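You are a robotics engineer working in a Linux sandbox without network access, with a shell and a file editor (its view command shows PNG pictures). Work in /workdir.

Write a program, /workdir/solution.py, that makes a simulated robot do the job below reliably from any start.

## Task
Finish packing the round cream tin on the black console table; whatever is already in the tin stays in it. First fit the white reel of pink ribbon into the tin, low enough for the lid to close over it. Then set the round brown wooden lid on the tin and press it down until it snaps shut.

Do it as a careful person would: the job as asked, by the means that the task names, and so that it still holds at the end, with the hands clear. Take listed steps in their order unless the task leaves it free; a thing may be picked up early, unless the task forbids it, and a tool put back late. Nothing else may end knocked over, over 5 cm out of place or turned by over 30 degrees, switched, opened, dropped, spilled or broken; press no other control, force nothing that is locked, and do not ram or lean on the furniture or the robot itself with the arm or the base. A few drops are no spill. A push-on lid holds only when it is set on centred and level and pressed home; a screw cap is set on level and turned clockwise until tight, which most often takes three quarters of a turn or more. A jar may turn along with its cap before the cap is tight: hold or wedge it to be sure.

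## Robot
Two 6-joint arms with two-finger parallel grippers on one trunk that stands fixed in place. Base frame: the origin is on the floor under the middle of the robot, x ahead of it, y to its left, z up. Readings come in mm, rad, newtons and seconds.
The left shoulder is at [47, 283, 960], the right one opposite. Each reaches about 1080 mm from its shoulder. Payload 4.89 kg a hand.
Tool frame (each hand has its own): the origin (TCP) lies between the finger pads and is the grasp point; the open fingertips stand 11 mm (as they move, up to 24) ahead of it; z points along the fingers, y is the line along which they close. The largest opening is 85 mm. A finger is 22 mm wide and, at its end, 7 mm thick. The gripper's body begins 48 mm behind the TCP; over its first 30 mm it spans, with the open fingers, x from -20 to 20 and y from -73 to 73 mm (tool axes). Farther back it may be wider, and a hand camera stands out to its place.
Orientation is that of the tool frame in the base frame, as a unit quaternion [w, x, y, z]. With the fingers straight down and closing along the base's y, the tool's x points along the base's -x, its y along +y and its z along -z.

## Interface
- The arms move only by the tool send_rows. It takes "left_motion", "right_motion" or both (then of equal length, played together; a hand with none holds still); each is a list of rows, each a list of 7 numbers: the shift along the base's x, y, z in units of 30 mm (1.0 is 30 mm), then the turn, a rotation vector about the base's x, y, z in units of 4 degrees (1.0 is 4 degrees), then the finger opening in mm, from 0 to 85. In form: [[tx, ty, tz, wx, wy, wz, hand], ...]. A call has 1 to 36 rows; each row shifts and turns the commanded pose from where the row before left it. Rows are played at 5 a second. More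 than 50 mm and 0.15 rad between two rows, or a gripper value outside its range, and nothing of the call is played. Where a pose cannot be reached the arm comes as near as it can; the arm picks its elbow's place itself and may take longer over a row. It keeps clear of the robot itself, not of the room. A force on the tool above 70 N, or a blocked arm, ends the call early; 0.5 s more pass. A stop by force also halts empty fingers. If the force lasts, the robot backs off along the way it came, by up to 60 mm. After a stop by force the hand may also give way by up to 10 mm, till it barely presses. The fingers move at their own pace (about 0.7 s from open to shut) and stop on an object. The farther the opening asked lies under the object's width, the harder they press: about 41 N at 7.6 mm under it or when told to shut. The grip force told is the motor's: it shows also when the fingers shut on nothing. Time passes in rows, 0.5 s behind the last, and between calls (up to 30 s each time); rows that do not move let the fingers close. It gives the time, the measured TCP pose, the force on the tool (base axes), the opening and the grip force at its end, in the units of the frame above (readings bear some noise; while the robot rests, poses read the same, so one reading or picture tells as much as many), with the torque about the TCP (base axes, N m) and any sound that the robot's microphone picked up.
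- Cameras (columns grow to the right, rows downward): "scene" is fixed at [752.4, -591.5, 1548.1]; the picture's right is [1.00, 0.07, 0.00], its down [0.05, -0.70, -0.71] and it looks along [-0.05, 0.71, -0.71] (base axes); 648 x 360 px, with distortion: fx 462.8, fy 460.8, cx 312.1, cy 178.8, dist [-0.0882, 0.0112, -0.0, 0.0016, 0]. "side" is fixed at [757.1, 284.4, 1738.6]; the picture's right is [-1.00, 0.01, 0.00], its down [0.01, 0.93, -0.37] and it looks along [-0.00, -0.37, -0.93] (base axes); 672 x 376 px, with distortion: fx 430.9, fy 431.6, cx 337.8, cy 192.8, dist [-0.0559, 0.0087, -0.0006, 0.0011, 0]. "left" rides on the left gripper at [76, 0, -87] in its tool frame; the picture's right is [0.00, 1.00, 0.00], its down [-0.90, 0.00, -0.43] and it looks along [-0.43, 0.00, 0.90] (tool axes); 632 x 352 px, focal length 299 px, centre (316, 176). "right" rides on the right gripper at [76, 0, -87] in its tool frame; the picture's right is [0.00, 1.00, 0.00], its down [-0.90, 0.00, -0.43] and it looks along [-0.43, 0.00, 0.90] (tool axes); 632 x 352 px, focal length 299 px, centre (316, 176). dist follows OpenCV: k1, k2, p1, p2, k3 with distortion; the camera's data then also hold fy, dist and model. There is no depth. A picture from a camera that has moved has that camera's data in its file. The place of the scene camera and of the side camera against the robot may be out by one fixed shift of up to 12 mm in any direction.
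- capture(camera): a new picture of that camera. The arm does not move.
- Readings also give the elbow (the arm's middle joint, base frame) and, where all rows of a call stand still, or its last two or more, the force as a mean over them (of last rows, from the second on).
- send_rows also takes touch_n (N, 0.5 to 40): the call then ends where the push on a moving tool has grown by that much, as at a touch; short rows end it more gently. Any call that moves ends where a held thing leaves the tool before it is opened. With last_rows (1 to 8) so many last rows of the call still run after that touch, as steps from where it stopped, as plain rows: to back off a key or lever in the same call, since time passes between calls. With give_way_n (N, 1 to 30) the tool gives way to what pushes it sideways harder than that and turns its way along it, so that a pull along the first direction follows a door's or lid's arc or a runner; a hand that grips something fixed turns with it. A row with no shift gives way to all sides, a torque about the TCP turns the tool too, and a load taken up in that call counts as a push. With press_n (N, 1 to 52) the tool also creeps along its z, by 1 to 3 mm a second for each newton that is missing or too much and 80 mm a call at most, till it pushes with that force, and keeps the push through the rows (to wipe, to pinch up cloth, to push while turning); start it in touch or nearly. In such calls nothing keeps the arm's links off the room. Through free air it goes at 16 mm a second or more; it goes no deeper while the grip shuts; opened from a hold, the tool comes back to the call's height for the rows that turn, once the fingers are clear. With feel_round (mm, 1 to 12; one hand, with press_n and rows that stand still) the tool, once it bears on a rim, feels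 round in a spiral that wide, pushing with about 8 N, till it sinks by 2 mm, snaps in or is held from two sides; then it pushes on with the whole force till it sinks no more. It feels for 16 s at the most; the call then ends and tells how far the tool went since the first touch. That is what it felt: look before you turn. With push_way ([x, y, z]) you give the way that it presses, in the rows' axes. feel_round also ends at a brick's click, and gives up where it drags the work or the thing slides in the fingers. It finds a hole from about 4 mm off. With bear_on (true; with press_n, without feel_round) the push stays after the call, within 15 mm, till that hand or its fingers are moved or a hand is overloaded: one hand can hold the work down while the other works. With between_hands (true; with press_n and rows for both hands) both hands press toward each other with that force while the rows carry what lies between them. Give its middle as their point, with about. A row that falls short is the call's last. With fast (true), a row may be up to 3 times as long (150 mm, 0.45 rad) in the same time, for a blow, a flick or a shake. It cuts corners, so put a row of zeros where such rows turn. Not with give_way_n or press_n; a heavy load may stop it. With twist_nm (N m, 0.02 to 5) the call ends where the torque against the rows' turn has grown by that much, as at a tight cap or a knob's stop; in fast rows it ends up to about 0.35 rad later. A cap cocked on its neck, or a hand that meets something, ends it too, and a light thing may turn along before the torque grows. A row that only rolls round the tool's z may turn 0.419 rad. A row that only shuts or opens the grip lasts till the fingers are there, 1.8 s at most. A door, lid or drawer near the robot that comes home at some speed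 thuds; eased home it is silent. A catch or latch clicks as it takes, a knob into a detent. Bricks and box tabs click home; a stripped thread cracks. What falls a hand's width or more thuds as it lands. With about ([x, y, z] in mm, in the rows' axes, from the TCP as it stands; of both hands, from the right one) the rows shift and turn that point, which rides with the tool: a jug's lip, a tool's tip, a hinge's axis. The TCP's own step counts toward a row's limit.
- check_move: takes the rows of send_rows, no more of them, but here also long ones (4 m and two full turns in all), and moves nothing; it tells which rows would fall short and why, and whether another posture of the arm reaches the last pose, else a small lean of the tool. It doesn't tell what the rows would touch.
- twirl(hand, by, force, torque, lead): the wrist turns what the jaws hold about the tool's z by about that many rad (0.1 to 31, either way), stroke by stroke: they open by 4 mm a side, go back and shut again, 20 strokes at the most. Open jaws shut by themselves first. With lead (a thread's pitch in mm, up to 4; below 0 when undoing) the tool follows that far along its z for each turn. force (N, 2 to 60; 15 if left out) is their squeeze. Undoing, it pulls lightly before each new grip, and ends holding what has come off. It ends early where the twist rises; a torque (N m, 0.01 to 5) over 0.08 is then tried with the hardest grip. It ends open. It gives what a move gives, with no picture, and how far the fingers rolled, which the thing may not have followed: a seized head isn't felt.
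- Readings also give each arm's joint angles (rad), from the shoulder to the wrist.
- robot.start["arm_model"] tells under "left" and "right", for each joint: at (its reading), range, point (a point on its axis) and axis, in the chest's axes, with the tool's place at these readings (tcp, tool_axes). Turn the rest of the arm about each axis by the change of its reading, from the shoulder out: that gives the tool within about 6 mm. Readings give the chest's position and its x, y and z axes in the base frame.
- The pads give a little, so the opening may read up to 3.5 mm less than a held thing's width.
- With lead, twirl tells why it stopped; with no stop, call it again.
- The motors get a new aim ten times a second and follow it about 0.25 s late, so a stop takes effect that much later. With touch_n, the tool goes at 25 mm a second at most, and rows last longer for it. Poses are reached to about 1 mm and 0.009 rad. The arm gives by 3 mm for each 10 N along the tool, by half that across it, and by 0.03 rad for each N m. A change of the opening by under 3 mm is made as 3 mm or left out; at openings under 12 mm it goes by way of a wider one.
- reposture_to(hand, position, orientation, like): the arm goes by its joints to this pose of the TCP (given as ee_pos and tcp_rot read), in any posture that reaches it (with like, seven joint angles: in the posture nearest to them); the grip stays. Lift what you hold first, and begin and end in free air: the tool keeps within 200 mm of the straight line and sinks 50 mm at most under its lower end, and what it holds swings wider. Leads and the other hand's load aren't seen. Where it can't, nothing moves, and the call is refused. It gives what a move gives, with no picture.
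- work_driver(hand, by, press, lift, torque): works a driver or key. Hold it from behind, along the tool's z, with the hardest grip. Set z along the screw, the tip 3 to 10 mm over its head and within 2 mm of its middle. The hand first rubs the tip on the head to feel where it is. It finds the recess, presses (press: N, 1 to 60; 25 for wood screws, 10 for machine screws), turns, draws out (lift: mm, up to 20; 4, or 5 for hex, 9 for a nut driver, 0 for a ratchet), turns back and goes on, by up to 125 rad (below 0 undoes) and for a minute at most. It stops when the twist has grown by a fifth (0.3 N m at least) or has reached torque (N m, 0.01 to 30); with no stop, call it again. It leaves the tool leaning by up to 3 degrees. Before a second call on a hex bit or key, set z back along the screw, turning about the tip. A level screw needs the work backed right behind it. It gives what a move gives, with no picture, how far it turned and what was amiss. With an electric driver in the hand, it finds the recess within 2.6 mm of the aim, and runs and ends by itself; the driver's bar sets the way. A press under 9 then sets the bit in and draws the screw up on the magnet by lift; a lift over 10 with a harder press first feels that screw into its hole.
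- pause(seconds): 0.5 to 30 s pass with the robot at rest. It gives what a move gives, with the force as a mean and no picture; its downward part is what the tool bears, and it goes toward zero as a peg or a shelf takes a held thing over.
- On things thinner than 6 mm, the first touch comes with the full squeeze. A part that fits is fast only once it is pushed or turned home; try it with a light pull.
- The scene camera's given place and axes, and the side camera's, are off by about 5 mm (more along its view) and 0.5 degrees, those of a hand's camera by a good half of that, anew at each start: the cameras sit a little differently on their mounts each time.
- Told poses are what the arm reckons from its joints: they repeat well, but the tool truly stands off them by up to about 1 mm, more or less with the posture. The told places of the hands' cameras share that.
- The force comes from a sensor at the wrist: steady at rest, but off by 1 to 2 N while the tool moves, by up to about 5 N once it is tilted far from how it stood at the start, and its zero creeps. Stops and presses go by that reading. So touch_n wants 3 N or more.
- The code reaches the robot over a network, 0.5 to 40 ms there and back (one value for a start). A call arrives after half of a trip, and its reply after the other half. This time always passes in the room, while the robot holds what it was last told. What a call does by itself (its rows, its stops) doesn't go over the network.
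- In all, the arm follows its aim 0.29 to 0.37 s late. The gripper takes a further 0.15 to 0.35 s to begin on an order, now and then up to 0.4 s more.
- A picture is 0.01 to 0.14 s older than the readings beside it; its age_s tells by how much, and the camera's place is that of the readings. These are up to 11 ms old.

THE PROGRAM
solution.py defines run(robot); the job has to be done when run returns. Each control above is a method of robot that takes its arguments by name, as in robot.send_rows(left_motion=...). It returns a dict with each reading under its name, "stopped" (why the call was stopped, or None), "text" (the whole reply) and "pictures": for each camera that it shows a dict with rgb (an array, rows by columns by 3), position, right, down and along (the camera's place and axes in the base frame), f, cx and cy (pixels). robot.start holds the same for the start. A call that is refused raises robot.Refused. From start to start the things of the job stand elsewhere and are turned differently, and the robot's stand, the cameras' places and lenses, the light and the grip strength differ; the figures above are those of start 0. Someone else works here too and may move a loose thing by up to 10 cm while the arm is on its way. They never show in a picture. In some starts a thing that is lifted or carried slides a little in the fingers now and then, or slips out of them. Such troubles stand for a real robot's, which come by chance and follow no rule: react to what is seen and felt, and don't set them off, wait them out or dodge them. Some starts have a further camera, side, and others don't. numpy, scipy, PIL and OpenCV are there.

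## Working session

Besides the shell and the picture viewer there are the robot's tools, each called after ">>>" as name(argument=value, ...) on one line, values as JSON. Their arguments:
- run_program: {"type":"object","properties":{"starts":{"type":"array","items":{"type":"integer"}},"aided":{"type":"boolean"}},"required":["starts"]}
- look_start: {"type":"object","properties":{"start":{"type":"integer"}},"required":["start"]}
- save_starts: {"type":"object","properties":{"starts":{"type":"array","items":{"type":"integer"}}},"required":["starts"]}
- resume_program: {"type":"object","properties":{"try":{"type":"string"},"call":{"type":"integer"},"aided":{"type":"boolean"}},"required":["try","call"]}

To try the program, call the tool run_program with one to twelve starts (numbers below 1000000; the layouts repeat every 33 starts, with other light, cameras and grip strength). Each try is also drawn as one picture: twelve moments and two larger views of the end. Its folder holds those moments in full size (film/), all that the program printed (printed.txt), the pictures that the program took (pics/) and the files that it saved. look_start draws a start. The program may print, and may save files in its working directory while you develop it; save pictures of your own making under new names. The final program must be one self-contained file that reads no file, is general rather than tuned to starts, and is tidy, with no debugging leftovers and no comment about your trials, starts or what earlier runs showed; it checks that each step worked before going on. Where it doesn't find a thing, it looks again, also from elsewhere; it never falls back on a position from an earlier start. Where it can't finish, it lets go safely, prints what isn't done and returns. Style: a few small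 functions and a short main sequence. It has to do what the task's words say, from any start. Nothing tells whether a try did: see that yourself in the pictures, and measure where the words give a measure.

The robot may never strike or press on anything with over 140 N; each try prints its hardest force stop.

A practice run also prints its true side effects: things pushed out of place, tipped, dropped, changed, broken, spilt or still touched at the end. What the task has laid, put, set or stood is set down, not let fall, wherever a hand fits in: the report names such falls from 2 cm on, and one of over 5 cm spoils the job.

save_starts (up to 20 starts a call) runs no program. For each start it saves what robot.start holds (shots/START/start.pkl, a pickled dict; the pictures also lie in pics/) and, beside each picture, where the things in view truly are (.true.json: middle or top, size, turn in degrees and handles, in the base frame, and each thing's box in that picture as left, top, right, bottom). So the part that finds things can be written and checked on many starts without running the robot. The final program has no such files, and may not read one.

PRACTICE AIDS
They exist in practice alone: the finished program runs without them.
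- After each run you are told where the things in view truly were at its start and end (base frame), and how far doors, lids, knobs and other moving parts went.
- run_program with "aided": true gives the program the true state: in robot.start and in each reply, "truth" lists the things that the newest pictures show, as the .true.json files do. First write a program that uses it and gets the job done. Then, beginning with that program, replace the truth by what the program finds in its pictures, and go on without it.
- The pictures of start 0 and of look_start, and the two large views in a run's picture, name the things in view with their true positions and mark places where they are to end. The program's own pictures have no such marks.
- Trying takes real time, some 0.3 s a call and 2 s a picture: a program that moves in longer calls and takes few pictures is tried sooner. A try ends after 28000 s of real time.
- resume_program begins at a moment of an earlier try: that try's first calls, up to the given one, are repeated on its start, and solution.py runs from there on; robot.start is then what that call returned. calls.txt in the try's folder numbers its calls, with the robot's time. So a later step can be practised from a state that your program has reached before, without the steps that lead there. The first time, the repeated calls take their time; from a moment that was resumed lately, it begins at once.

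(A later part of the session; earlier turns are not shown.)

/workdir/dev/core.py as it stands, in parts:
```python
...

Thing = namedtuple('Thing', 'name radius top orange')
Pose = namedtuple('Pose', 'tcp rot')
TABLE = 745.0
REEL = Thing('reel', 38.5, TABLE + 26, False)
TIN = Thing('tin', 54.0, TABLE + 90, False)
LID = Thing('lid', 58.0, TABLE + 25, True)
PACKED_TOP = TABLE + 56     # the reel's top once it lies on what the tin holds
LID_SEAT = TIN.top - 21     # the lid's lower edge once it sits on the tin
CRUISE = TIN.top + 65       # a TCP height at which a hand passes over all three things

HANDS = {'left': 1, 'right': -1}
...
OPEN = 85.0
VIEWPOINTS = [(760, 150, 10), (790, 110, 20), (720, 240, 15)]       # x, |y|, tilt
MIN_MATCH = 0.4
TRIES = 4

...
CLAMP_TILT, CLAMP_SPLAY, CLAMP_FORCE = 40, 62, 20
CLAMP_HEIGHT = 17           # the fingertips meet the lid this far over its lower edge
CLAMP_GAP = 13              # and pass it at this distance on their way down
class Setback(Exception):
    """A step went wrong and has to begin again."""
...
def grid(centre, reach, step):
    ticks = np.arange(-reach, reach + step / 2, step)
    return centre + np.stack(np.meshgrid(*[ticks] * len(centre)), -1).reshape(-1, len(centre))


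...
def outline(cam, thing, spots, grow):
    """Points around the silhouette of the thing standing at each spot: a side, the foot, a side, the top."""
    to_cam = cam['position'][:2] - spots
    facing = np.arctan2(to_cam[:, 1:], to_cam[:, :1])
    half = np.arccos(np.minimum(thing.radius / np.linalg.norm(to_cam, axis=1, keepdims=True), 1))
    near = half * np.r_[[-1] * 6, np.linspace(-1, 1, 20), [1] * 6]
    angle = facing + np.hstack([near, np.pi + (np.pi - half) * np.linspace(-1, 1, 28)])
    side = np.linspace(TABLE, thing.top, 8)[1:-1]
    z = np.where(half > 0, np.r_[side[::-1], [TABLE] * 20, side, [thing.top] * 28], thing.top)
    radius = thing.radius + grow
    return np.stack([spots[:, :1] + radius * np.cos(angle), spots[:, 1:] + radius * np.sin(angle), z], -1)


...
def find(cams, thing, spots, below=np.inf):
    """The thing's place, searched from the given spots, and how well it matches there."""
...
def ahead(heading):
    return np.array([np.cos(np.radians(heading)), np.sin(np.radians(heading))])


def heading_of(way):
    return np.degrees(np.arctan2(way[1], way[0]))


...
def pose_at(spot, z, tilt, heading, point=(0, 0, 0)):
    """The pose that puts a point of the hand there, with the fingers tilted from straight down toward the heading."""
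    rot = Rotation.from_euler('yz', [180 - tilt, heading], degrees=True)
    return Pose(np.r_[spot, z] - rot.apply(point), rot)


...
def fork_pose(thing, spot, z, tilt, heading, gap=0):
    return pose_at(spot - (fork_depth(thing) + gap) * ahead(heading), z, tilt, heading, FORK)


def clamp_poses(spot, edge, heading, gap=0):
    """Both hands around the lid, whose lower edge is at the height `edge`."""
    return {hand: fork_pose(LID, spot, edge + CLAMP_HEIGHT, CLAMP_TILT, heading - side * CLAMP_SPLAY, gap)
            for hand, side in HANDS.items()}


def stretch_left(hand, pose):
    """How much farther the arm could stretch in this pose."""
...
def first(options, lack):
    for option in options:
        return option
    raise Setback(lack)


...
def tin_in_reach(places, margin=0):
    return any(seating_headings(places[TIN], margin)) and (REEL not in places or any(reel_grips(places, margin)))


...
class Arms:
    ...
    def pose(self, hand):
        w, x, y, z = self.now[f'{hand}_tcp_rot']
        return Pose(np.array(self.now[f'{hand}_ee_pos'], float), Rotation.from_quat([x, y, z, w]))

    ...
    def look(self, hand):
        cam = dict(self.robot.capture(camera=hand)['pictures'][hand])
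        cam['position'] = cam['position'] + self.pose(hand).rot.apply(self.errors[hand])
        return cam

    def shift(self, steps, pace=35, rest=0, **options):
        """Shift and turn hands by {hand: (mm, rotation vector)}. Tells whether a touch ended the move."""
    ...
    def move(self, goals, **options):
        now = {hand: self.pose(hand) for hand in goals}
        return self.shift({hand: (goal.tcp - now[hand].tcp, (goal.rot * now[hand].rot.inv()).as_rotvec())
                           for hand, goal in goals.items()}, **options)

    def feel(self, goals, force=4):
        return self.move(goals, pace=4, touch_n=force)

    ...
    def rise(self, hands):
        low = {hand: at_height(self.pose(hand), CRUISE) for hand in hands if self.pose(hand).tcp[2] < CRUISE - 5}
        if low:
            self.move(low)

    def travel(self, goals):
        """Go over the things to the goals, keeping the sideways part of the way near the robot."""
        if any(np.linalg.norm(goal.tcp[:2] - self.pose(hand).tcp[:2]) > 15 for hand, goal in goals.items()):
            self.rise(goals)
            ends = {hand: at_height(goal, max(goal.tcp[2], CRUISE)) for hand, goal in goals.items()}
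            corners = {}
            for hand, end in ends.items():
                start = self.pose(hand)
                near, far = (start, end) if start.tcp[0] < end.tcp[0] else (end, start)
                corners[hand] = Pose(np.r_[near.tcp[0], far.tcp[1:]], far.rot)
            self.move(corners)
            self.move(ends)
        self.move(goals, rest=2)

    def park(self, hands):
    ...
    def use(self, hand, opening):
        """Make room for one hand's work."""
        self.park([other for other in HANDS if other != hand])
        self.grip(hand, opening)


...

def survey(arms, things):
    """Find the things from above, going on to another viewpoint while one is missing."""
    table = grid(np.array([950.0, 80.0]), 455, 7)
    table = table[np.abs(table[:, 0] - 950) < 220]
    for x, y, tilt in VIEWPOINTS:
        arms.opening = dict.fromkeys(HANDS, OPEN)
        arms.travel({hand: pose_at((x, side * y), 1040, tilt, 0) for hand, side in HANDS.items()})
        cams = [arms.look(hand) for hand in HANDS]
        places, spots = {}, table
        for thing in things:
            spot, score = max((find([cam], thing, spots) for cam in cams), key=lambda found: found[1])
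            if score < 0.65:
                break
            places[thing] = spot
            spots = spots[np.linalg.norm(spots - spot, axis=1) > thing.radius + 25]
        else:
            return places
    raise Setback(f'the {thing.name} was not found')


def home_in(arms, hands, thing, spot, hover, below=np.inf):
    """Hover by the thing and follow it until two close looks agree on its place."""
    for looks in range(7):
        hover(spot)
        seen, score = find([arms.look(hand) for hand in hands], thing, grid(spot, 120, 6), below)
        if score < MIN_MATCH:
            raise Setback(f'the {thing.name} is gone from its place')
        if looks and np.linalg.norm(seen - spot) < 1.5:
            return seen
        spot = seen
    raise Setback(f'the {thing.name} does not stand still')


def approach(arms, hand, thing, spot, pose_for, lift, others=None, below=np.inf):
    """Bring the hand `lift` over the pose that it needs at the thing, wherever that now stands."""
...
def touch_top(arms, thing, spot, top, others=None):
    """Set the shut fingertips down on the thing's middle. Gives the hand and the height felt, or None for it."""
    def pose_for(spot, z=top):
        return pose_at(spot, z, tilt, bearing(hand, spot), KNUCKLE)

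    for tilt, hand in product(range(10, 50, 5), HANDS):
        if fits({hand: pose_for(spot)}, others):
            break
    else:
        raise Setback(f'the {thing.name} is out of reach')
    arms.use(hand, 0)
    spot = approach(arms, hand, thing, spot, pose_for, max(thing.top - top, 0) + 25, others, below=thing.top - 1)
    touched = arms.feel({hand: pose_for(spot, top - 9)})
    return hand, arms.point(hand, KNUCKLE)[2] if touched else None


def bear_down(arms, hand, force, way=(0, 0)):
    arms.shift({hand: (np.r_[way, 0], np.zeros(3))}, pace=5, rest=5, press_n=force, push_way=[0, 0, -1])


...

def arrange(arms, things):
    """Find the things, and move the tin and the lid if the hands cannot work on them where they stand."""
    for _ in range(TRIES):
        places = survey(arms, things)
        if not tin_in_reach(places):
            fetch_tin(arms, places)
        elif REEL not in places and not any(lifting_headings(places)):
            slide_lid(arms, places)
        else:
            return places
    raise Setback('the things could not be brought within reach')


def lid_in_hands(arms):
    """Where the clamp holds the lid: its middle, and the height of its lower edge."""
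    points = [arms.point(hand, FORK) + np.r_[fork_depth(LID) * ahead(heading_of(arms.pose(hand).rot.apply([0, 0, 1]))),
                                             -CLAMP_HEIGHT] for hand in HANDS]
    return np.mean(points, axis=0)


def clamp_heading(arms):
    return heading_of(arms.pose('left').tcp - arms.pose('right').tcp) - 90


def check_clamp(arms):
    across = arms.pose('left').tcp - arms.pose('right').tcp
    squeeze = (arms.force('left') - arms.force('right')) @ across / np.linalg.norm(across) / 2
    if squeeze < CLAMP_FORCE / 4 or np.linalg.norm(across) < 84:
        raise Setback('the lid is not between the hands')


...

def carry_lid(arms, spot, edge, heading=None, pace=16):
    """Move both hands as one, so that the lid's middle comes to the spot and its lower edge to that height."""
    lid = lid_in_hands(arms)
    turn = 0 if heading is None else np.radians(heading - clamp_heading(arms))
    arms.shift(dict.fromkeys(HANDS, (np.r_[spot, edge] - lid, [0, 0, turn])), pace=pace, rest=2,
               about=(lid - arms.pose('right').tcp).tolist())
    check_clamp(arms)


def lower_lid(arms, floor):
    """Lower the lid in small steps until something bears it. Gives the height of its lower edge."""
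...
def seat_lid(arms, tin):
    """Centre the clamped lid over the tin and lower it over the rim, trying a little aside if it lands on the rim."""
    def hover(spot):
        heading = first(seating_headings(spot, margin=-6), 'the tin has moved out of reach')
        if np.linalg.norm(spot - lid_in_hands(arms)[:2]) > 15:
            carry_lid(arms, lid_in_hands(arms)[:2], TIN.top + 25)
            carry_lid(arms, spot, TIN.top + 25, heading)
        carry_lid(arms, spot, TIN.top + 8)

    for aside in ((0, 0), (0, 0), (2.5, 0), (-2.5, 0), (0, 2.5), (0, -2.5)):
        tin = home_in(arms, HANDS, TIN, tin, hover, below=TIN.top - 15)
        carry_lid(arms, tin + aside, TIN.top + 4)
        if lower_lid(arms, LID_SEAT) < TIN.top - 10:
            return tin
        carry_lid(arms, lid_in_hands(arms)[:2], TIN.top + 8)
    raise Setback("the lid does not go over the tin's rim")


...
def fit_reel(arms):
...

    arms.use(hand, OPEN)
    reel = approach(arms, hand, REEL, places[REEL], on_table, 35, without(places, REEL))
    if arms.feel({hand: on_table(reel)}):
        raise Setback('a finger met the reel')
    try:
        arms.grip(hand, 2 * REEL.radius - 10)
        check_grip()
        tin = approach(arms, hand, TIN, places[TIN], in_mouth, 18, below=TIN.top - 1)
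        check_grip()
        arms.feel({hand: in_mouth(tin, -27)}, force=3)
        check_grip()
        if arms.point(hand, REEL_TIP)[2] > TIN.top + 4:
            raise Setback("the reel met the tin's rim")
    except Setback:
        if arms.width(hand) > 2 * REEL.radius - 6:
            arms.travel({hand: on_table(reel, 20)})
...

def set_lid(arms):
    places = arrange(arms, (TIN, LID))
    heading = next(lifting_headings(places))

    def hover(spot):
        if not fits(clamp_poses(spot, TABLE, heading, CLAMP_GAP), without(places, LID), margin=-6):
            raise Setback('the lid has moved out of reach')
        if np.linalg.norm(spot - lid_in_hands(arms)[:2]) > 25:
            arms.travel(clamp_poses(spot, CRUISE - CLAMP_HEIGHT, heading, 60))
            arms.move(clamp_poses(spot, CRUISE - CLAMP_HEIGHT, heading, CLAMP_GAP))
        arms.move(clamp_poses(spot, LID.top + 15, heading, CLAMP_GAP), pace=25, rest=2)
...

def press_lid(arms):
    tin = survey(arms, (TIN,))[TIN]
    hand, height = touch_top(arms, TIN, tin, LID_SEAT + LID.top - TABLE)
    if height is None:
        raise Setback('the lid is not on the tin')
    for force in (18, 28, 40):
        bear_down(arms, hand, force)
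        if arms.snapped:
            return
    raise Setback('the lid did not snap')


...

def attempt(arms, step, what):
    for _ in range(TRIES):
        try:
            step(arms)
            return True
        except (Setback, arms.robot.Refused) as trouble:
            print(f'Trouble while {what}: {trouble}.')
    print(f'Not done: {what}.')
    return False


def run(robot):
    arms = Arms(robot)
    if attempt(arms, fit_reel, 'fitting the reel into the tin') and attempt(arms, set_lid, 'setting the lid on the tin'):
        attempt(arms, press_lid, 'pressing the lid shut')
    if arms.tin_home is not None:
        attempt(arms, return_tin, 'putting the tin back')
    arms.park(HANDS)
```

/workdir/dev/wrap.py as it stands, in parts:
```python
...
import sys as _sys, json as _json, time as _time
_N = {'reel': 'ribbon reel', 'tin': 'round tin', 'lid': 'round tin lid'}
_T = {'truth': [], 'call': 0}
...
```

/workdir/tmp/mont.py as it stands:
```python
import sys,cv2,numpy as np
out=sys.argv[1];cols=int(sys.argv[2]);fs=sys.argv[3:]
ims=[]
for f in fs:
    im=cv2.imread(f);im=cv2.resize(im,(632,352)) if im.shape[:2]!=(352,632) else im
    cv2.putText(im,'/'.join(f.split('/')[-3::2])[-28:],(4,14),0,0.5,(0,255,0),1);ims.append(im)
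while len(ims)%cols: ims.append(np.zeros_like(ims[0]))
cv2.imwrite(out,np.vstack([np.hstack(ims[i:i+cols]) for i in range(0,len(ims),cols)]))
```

View /workdir/runs/010_start13/film.png

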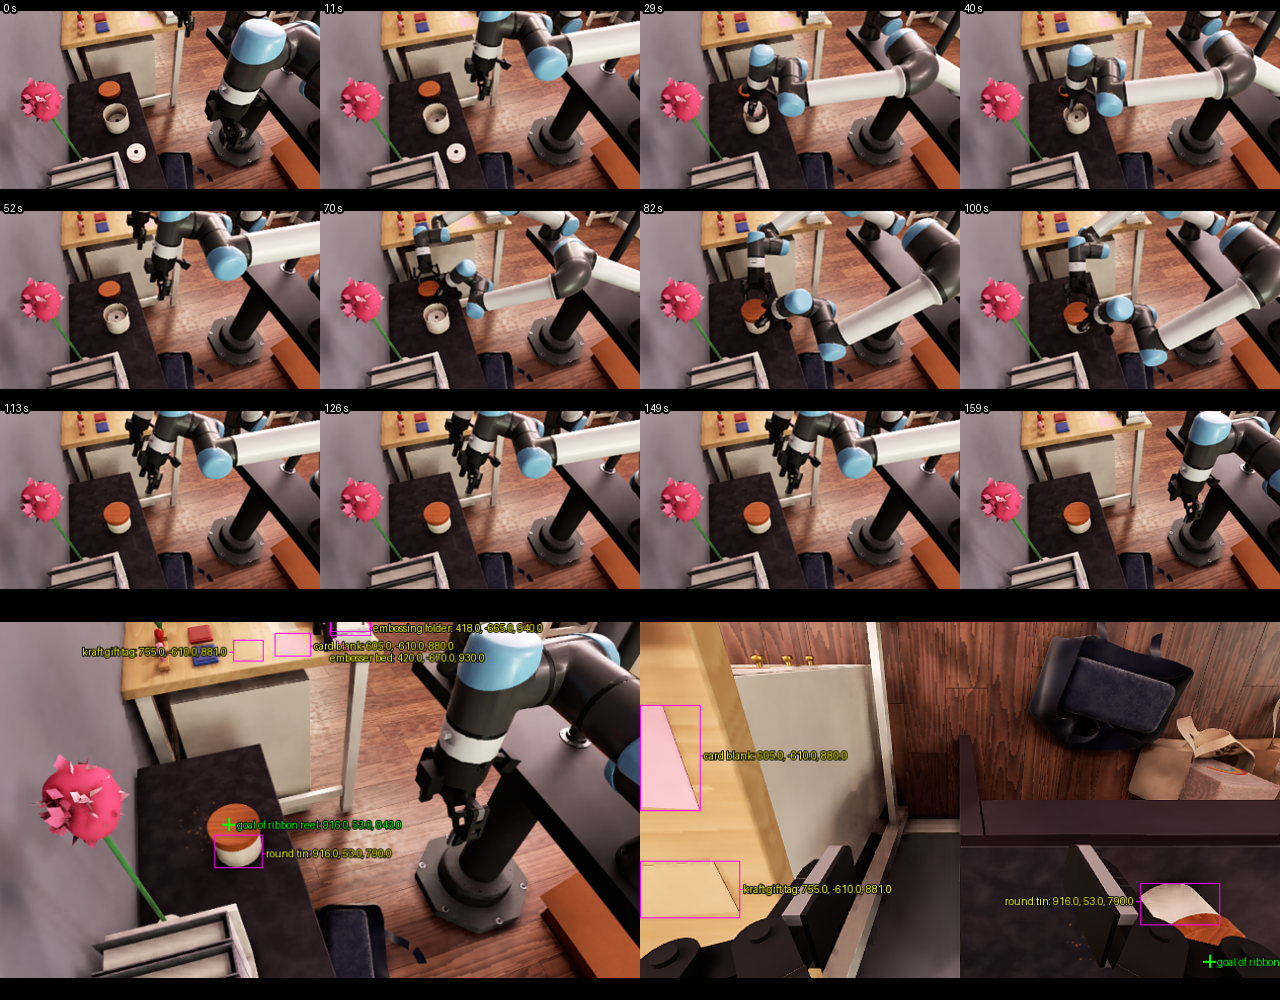

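```bash
cd /workdir && python3 - <<'E'
s=open('dev/core.py').read()
def rep(a,b,n=1):
    global s
    assert s.count(a)>=1,a
    if n==1: assert s.count(a)==1,(a,s.count(a))
    s=s.replace(a,b)
rep("'name radius top orange'","'name radius foot top orange'")
rep("""REEL = Thing('reel', 38.5, TABLE + 26, False)
TIN = Thing('tin', 54.0, TABLE + 90, False)
LID = Thing('lid', 58.0, TABLE + 25, True)
PACKED_TOP = TABLE + 56     # the reel's top once it lies on what the tin holds
LID_SEAT = TIN.top - 21     # the lid's lower edge once it sits on the tin
""","""REEL = Thing('reel', 38.5, TABLE, TABLE + 26, False)
TIN = Thing('tin', 54.0, TABLE, TABLE + 90, False)
LID = Thing('lid', 58.0, TABLE, TABLE + 25, True)
LID_ON = Thing('lid on the tin', 58.0, TIN.top - 21, TIN.top + 4, True)
PACKED_TOP = TABLE + 56     # the reel's top once it lies on what the tin holds
""")
rep("""    side = np.linspace(TABLE, thing.top, 8)[1:-1]
    z = np.where(half > 0, np.r_[side[::-1], [TABLE] * 20,""","""    side = np.linspace(thing.foot, thing.top, 8)[1:-1]
    z = np.where(half > 0, np.r_[side[::-1], [thing.foot] * 20,""")
rep("lower_lid(arms, LID_SEAT)","lower_lid(arms, LID_ON.foot)")
# travel: skip idle legs
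rep("""            self.move(corners)
            self.move(ends)
        self.move(goals, rest=2)
""","""            for leg in (corners, ends):
                if any(np.linalg.norm(leg[hand].tcp - goals[hand].tcp) > 3 for hand in goals):
                    self.move(leg)
        self.move(goals, rest=2)
""")
rep("""def survey(arms, things):
    \"\"\"Find the things from above, going on to another viewpoint while one is missing.\"\"\"
    table = grid(np.array([950.0, 80.0]), 455, 7)
    table = table[np.abs(table[:, 0] - 950) < 220]
    for x, y, tilt in VIEWPOINTS:
        arms.opening = dict.fromkeys(HANDS, OPEN)
        arms.travel({hand: pose_at((x, side * y), 1040, tilt, 0) for hand, side in HANDS.items()})
        cams = [arms.look(hand) for hand in HANDS]
        places, spots = {}, table
        for thing in things:
            spot, score = max((find([cam], thing, spots) for cam in cams), key=lambda found: found[1])
            if score < 0.65:
                break
            places[thing] = spot
            spots = spots[np.linalg.norm(spots - spot, axis=1) > thing.radius + 25]
        else:
            return places
    raise Setback(f'the {thing.name} was not found')
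""","""def find_all(cams, things):
    \"\"\"The places of the things, each by the camera that shows it best; None if one is missing.\"\"\"
    places, spots = {}, np.array(list(product(*SEARCH_AREA)), float)
    for thing in things:
        spot, score = max((find([cam], thing, spots) for cam in cams), key=lambda found: found[1])
        if score < FAR_MATCH:
            return None
        places[thing] = spot
        spots = spots[np.linalg.norm(spots - spot, axis=1) > thing.radius + 25]
    return places


def survey(arms, *groups):
    \"\"\"Look from above, from one viewpoint after another, till all things of one of the groups are found.\"\"\"
    arms.rise(HANDS)
    arms.opening = dict.fromkeys(HANDS, OPEN)
    for x, y, tilt in VIEWPOINTS:
        arms.travel({hand: pose_at((x, side * y), 1040, tilt, 0) for hand, side in HANDS.items()})
        cams = [arms.look(hand) for hand in HANDS]
        for things in groups:
            places = find_all(cams, things)
            if places:
                return places
    raise Setback('not all of these were found: ' + ', '.join(thing.name for thing in groups[0]))
""")
rep("MIN_MATCH = 0.4\n","SEARCH_AREA = range(730, 1180, 7), range(-380, 540, 7)\nFAR_MATCH, NEAR_MATCH = 0.65, 0.45\n")
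rep("score < MIN_MATCH","score < NEAR_MATCH")
rep("""def arrange(arms, things):
    \"\"\"Find the things, and move the tin and the lid if the hands cannot work on them where they stand.\"\"\"
    for _ in range(TRIES):
        places = survey(arms, things)
        if not tin_in_reach(places):""","""def arrange(arms, *groups):
    \"\"\"Find the things, and move the tin and the lid if the hands cannot work on them where they stand.\"\"\"
    for _ in range(TRIES):
        places = survey(arms, *groups)
        if LID_ON in places:
            return places
        if not tin_in_reach(places):""")
a=s.index("def check_clamp(arms):");b=s.index("def carry_lid(")
s=s[:a]+'''def clamp_force(arms):
    return (arms.force('left') - arms.force('right'))[:2] @ ahead(clamp_heading(arms) + 90) / 2


def spread(arms, by):
    across = np.r_[by * ahead(clamp_heading(arms) + 90), 0]
    arms.shift({hand: (side * across, np.zeros(3)) for hand, side in HANDS.items()}, pace=3, rest=2)


def check_clamp(arms):
    width = np.linalg.norm(arms.pose('left').tcp - arms.pose('right').tcp)
    if clamp_force(arms) < CLAMP_FORCE / 4 or width < 84:
        raise Setback('the lid is not between the hands')


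def squeeze_lid(arms):
    for _ in range(5):
        if clamp_force(arms) < CLAMP_FORCE - 3:
            spread(arms, (clamp_force(arms) - CLAMP_FORCE) * 0.15)
    check_clamp(arms)


'''+s[b:]
rep("""    lid = lid_in_hands(arms)
    arms.move(clamp_poses(lid[:2], lid[2], clamp_heading(arms), CLAMP_GAP), pace=4)
    arms.rise(HANDS)
    arms.move(clamp_poses(lid[:2], CRUISE, clamp_heading(arms), 70))
""","""    spread(arms, 18)
    arms.rise(HANDS)
    arms.move(clamp_poses(lid_in_hands(arms)[:2], CRUISE - CLAMP_HEIGHT, clamp_heading(arms), 70))
""")
rep("""def set_lid(arms):
    places = arrange(arms, (TIN, LID))
    heading""","""def set_lid(arms, places):
    heading""")
a=s.index("def press_lid(arms):");b=s.index("def attempt(")
s=s[:a]+'''def press_lid(arms, spot):
    hand, height = touch_top(arms, LID_ON, spot, LID_ON.top)
    if height is None:
        raise Setback('the fingers missed the lid')
    for force in (18, 28, 40):
        bear_down(arms, hand, force)
        if arms.snapped:
            return
    raise Setback('the lid did not snap')


def close_lid(arms):
    places = arrange(arms, (TIN, LID), (LID_ON,))
    if LID_ON not in places:
        set_lid(arms, places)
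        places = survey(arms, (LID_ON,))
    press_lid(arms, places[LID_ON])


def return_tin(arms):
    """Push the tin back, low on its wall, to just short of where it stood."""
    def pose_for(spot, gap=30):
        return fork_pose(TIN, spot, TABLE + 28, 45, heading, gap)

    for _ in range(TRIES):
        tin, = survey(arms, (LID_ON,), (TIN,)).values()
        if np.linalg.norm(arms.tin_home - tin) < 38:
            return
        heading = heading_of(arms.tin_home - tin)
        goals = (arms.tin_home - short * ahead(heading) for short in (18, 25, 32))
        goal, hand = first(((goal, hand) for goal, hand in product(goals, HANDS)
                            if stretch_left(hand, pose_for(goal, 0)) > 8), "the tin's place is out of reach")
        arms.use(hand, OPEN)
        approach(arms, hand, TIN, tin, pose_for, 0, below=LID_ON.foot - 5)
        arms.feel({hand: pose_for(goal, 0)}, force=10)
        arms.move({hand: pose_for(goal)})
    raise Setback('the tin is not back at its place')


'''+s[b:]
rep("""    if attempt(arms, fit_reel, 'fitting the reel into the tin') and attempt(arms, set_lid, 'setting the lid on the tin'):
        attempt(arms, press_lid, 'pressing the lid shut')
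""","""    if attempt(arms, fit_reel, 'fitting the reel into the tin'):
        attempt(arms, close_lid, 'closing the lid')
""")
rep("others, below=thing.top - 1)","others)")
rep("in_mouth, 18, below=TIN.top - 1)","in_mouth, 18, below=TIN.top)")
open('dev/core.py','w').write(s)
w=open('dev/wrap.py').read()
w=w.replace("'lid': 'round tin lid'}","'lid': 'round tin lid', 'lid on the tin': 'round tin lid'}")
open('dev/wrap.py','w').write(w)
E
sed -i 's/LID_SEAT/LID_ON.foot/' tmp/plan.py
cat dev/core.py dev/wrap.py > solution.py; python3 -c "import solution"; python3 -m pyflakes dev/core.py 2>/dev/null
python3 tmp/mont.py tmp/m.png 3 runs/010_start13/pics/{004_left,005_right,013_left,022_left,031_left,046_left,047_right,057_left,058_right,083_left,084_right,089_right}.png
```

```text
[ WARN:0@0.011] global loadsave.cpp:275 findDecoder imread_('runs/010_start13/pics/004_left.png'): can't open/read file: check file path/integrity
Traceback (most recent call last):
  File "/workdir/tmp/mont.py", line 5, in <module>
    im=cv2.imread(f);im=cv2.resize(im,(632,352)) if im.shape[:2]!=(352,632) else im
                                                    ^^^^^^^^
AttributeError: 'NoneType' object has no attribute 'shape'
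```

View /workdir/tmp/m.png

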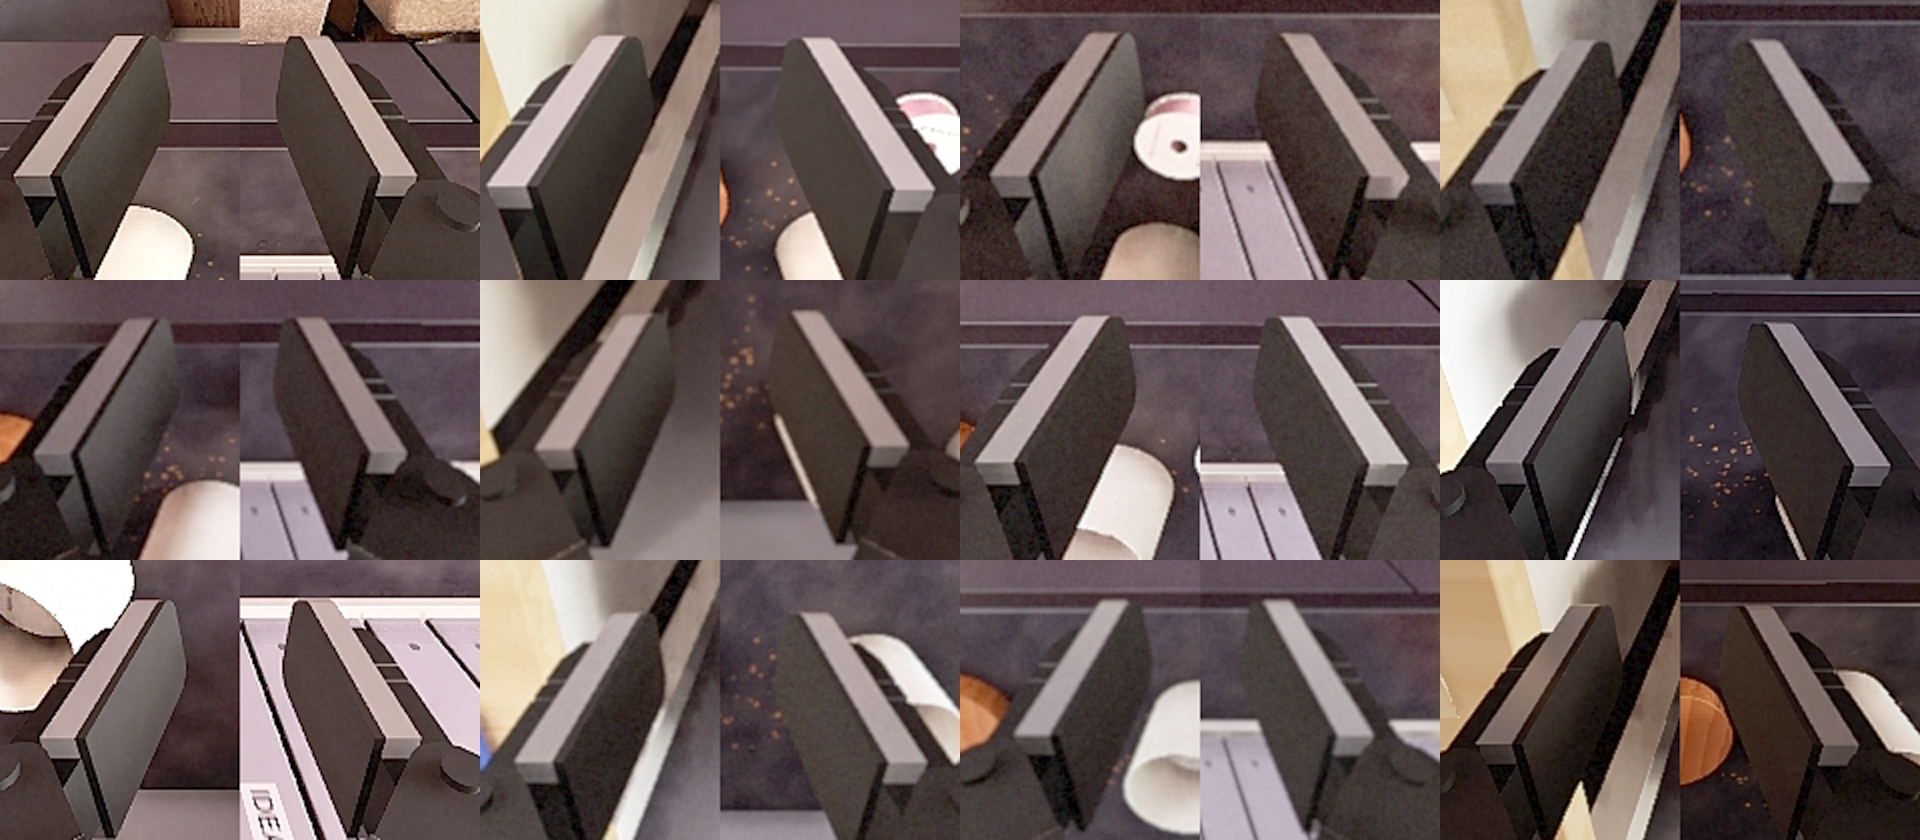

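>>> run_program(starts=[28,26], aided=true)

```text
start 28: the program ran to its end; ended at 82 s after 50 calls; force stops 0; side effects: none; picture: runs/011_start28/film.png
truly, at the start (base frame, mm): ribbon reel middle [827.0, 240.0, 758.0], turned -5.0 degrees; round tin middle [1079.0, 177.0, 790.0], turned 29.0 degrees; card blank middle [605.0, -560.0, 880.0], turned -93.0 degrees; paper flower vase middle [1070.0, 310.0, 996.0], turned 0.0 degrees; ring binder middle [1040.0, 415.0, 887.0], turned -90.0 degrees; kraft gift tag middle [755.0, -560.0, 881.0], turned -86.0 degrees
truly, at the end (base frame, mm): ribbon reel middle [827.0, 240.0, 758.0], turned -5.0 degrees; round tin middle [1079.0, 177.0, 790.0], turned 29.0 degrees; card blank middle [605.0, -560.0, 880.0], turned -93.0 degrees; kraft gift tag middle [755.0, -560.0, 881.0], turned -86.0 degrees; embossing folder middle [418.0, -615.0, 940.0], turned to -0.0 degrees (shut 0.0, open 105.0); embosser bed middle [420.0, -620.0, 930.0], slid to -1.0 (shut -1.0, open 237.0); ink pad middle [895.0, -570.0, 887.0], turned -90.0 degrees
truly, parts that move: near console drawer slides from 0 (shut) to 240 (open) mm: 0 at the start, 0 to 0 on the way, 0 at the end; embossing folder turns from 0 (shut) to 105 (open) degrees: -0 at the start, -0 to -0 on the way, -0 at the end; embosser bed slides from -1 (shut) to 237 (open) mm: -1 at the start, -1 to -1 on the way, -1 at the end
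 -150.9, 1040.2] F[-0.7, -0.8, 0.1] w85.0 | eel[827, 240, 758] tin[1079, 177, 790]y29 lid[930, -120, 757] 
 38  61.9 fit_reel>arrange>survey>travel: l[760.1, 149.8, 1040.2] F[-0.2, 0.5, -1.4] w85.0 r[759.7, -150.1, 1039.9] F[-0.4, -0.4, -0.3] w85.0 | eel[827, 240, 758] tin[1079, 177, 790]y29 lid[930, -120, 757] 
      find tin in ['039_left']: [1075.5   178.25] score 0.83 err [-3.5  1.2]
      find tin in ['040_right']: [1079.   178.5] score 0.51 err [0.  1.5]
      find lid in ['039_left']: [ 928.5 -118. ] score 0.95 err [-1.5  2. ]
      find lid in ['040_right']: [ 930.5  -119.75] score 0.96 err [0.5 0.2]
      find reel in ['039_left']: [825.25 240.5 ] score 0.99 err [-1.8  0.5]
      find reel in ['040_right']: [1070.25  310.25] score 0.66 err [243.2  70.2]
 41  64.6 fit_reel>arrange>fetch_tin>use>park>travel: r[600.1, -149.9, 1040.1] F[-0.9, -0.2, 0.2] w85.0 | eel[827, 240, 758] tin[1079, 177, 790]y29 lid[930, -120, 757] 
 42  66.7 fit_reel>arrange>fetch_tin>use>park>travel: r[600.1, -299.9, 1050.3] F[0.0, -0.2, 0.8] w85.0 | eel[827, 240, 758] tin[1079, 177, 790]y29 lid[930, -120, 757] 
 43  68.4 fit_reel>arrange>fetch_tin>use>grip: l[759.9, 149.9, 1040.1] F[0.2, 0.4, -0.8] w36.3 | eel[827, 240, 758] tin[1079, 177, 790]y29 lid[930, -120, 757] 
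 44  70.6 fit_reel>arrange>fetch_tin>approach>home_in>hover>travel: l[759.9, 134.2, 900.0] F[-0.1, 0.8, -2.6] w36.3 | eel[827, 240, 758] tin[1079, 177, 790]y29 lid[930, -120, 757] 
 45  73.1 fit_reel>arrange>fetch_tin>approach>home_in>hover>travel: l[1047.5, 133.6, 900.0] F[0.4, 1.5, -2.1] w36.3 | eel[827, 240, 758] tin[1079, 177, 790]y29 lid[930, -120, 757] 
 46  74.4 fit_reel>arrange>fetch_tin>approach>home_in>hover>travel: l[1047.4, 134.8, 872.6] F[0.3, 0.6, -2.6] w36.3 | eel[827, 240, 758] tin[1079, 177, 790]y29 lid[930, -120, 757] 
      find tin in ['047_left']: [1078.5   176.75] score 0.37 err [-0.5 -0.2]
Trouble while fitting the reel into the tin: the tin is gone from its place.
Not done: fitting the reel into the tin.
 48  75.3 park>travel>rise: l[1047.5, 134.8, 899.7] F[0.1, 0.7, -3.0] w36.3 | eel[827, 240, 758] tin[1079, 177, 790]y29 lid[930, -120, 757] 
 49  78.6 park>travel: l[601.0, 134.7, 899.8] F[1.0, 0.6, -2.6] w36.3 r[600.3, -300.1, 1050.2] F[-0.3, -0.1, -0.4] w85.0 | eel[827, 240, 758] tin[1079, 177, 790]y29 lid[930, -120, 757] 
 50  81.5 park>travel: l[599.6, 300.3, 1049.8] F[0.2, 0.0, -0.9] w36.3 r[600.3, -300.1, 1050.2] F[-0.1, 0.4, 0.1] w85.0 | eel[827, 240, 758] tin[1079, 177, 790]y29

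start 26: the program ran to its end; ended at 177 s after 128 calls; force stops 0; side effects: none; picture: runs/011_start26/film.png
truly, at the start (base frame, mm): ribbon reel middle [856.0, 232.0, 758.0], turned 111.0 degrees; round tin middle [880.0, -17.0, 790.0], turned -94.0 degrees
truly, at the end (base frame, mm): ribbon reel middle [880.0, -18.0, 788.0], turned 96.0 degrees; round tin middle [880.0, -16.0, 790.0], turned -95.0 degrees; card blank middle [605.0, -610.0, 880.0], turned -93.0 degrees; kraft gift tag middle [755.0, -610.0, 881.0], turned -86.0 degrees; embossing folder middle [418.0, -665.0, 940.0], turned to -0.0 degrees (shut 0.0, open 105.0); embosser bed middle [420.0, -670.0, 930.0], slid to -1.0 (shut -1.0, open 237.0)
truly, parts that move: near console drawer slides from 0 (shut) to 240 (open) mm: 0 at the start, 0 to 0 on the way, 0 at the end; embossing folder turns from 0 (shut) to 105 (open) degrees: -0 at the start, -0 to -0 on the way, -0 at the end; embosser bed slides from -1 (shut) to 237 (open) mm: -1 at the start, -1 to -1 on the way, -1 at the end
on the tin in ['113_left']: [880.75 -16.  ] score 0.95 err [ 0.8 -1. ]
      find lid on the tin in ['114_right']: [883. -13.] score 0.93 err [3. 2.]
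115 155.7 close_lid>press_lid>touch_top>use>park>travel: r[599.9, -150.1, 1039.7] F[0.4, 0.9, -0.6] w84.7 | eel[880, -17, 788] tin[880, -16, 790]y-95 lid[880, -15, 827] 
116 157.7 close_lid>press_lid>touch_top>use>park>travel: r[600.4, -299.9, 1050.7] F[0.3, 0.7, 0.2] w84.7 | eel[880, -17, 788] tin[880, -16, 790]y-95 lid[880, -15, 827] 
117 159.7 close_lid>press_lid>touch_top>use>grip: l[759.2, 150.2, 1040.9] F[-0.1, 0.6, -0.4] w0.0 | eel[880, -17, 788] tin[880, -16, 790]y-95 lid[880, -15, 827] 
118 161.8 close_lid>press_lid>touch_top>approach>home_in>hover>travel: l[759.1, -18.7, 900.6] F[0.1, 0.1, 0.6] w0.0 | eel[880, -17, 788] tin[880, -16, 790]y-95 lid[880, -15, 827] 
119 163.2 close_lid>press_lid>touch_top>approach>home_in>hover>travel: l[885.2, -17.8, 900.8] F[0.1, 0.2, 0.1] w0.0 | eel[880, -17, 788] tin[880, -16, 790]y-95 lid[880, -15, 827] 
120 164.4 close_lid>press_lid>touch_top>approach>home_in>hover>travel: l[884.9, -18.2, 887.0] F[-0.3, 0.3, 0.3] w0.0 | eel[880, -17, 788] tin[880, -16, 790]y-95 lid[880, -15, 827] 
      find lid on the tin in ['121_left']: [880.5  -15.25] score 0.88 err [ 0.5 -0.2]
122 165.7 close_lid>press_lid>touch_top>approach>home_in>hover>travel: l[884.8, -18.2, 888.1] F[-0.4, 0.7, 0.1] w0.0 | eel[880, -17, 788] tin[880, -16, 790]y-95 lid[880, -15, 827] 
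      find lid on the tin in ['123_left']: [880.5  -15.25] score 0.88 err [ 0.5 -0.2]
124 168.1 close_lid>press_lid>touch_top>feel: l[885.2, -17.2, 864.6] F[-0.4, -0.1, 1.5] w0.0 | eel[880, -17, 788] tin[880, -16, 790]y-95 lid[880, -15, 827] stopped in row 9 (left hand): the force on the tool changed by as much as was asked; the commanded pose now lies on the row's line, as far along as the tool got
125 169.9 close_lid>press_lid>bear_down: l[885.2, -17.1, 863.9] F[-2.4, 1.2, 17.3] w0.0 | eel[880, -18, 788] tin[880, -16, 790]y-95 lid[880, -16, 827] 
126 171.0 park>travel>rise: l[885.3, -17.2, 888.2] F[0.0, 0.5, -0.7] w0.0 | eel[880, -18, 788] tin[880, -16, 790]y-95 lid[880, -16, 827] 
127 173.4 park>travel: l[599.8, -17.1, 888.6] F[-0.5, 0.4, -0.6] w0.0 r[599.5, -299.2, 1050.6] F[-0.3, 0.5, 0.0] w84.7 | eel[880, -18, 788] tin[880, -16, 790]y-95 lid[880, -16, 827] 
128 176.6 park>travel: l[599.5, 299.6, 1050.4] F[0.1, -0.1, 0.1] w0.0 r[599.5, -301.0, 1049.8] F[-0.7, 0.4, -0.1] w84.7 | eel[880, -18, 788] tin[880, -16, 790]y-95
```

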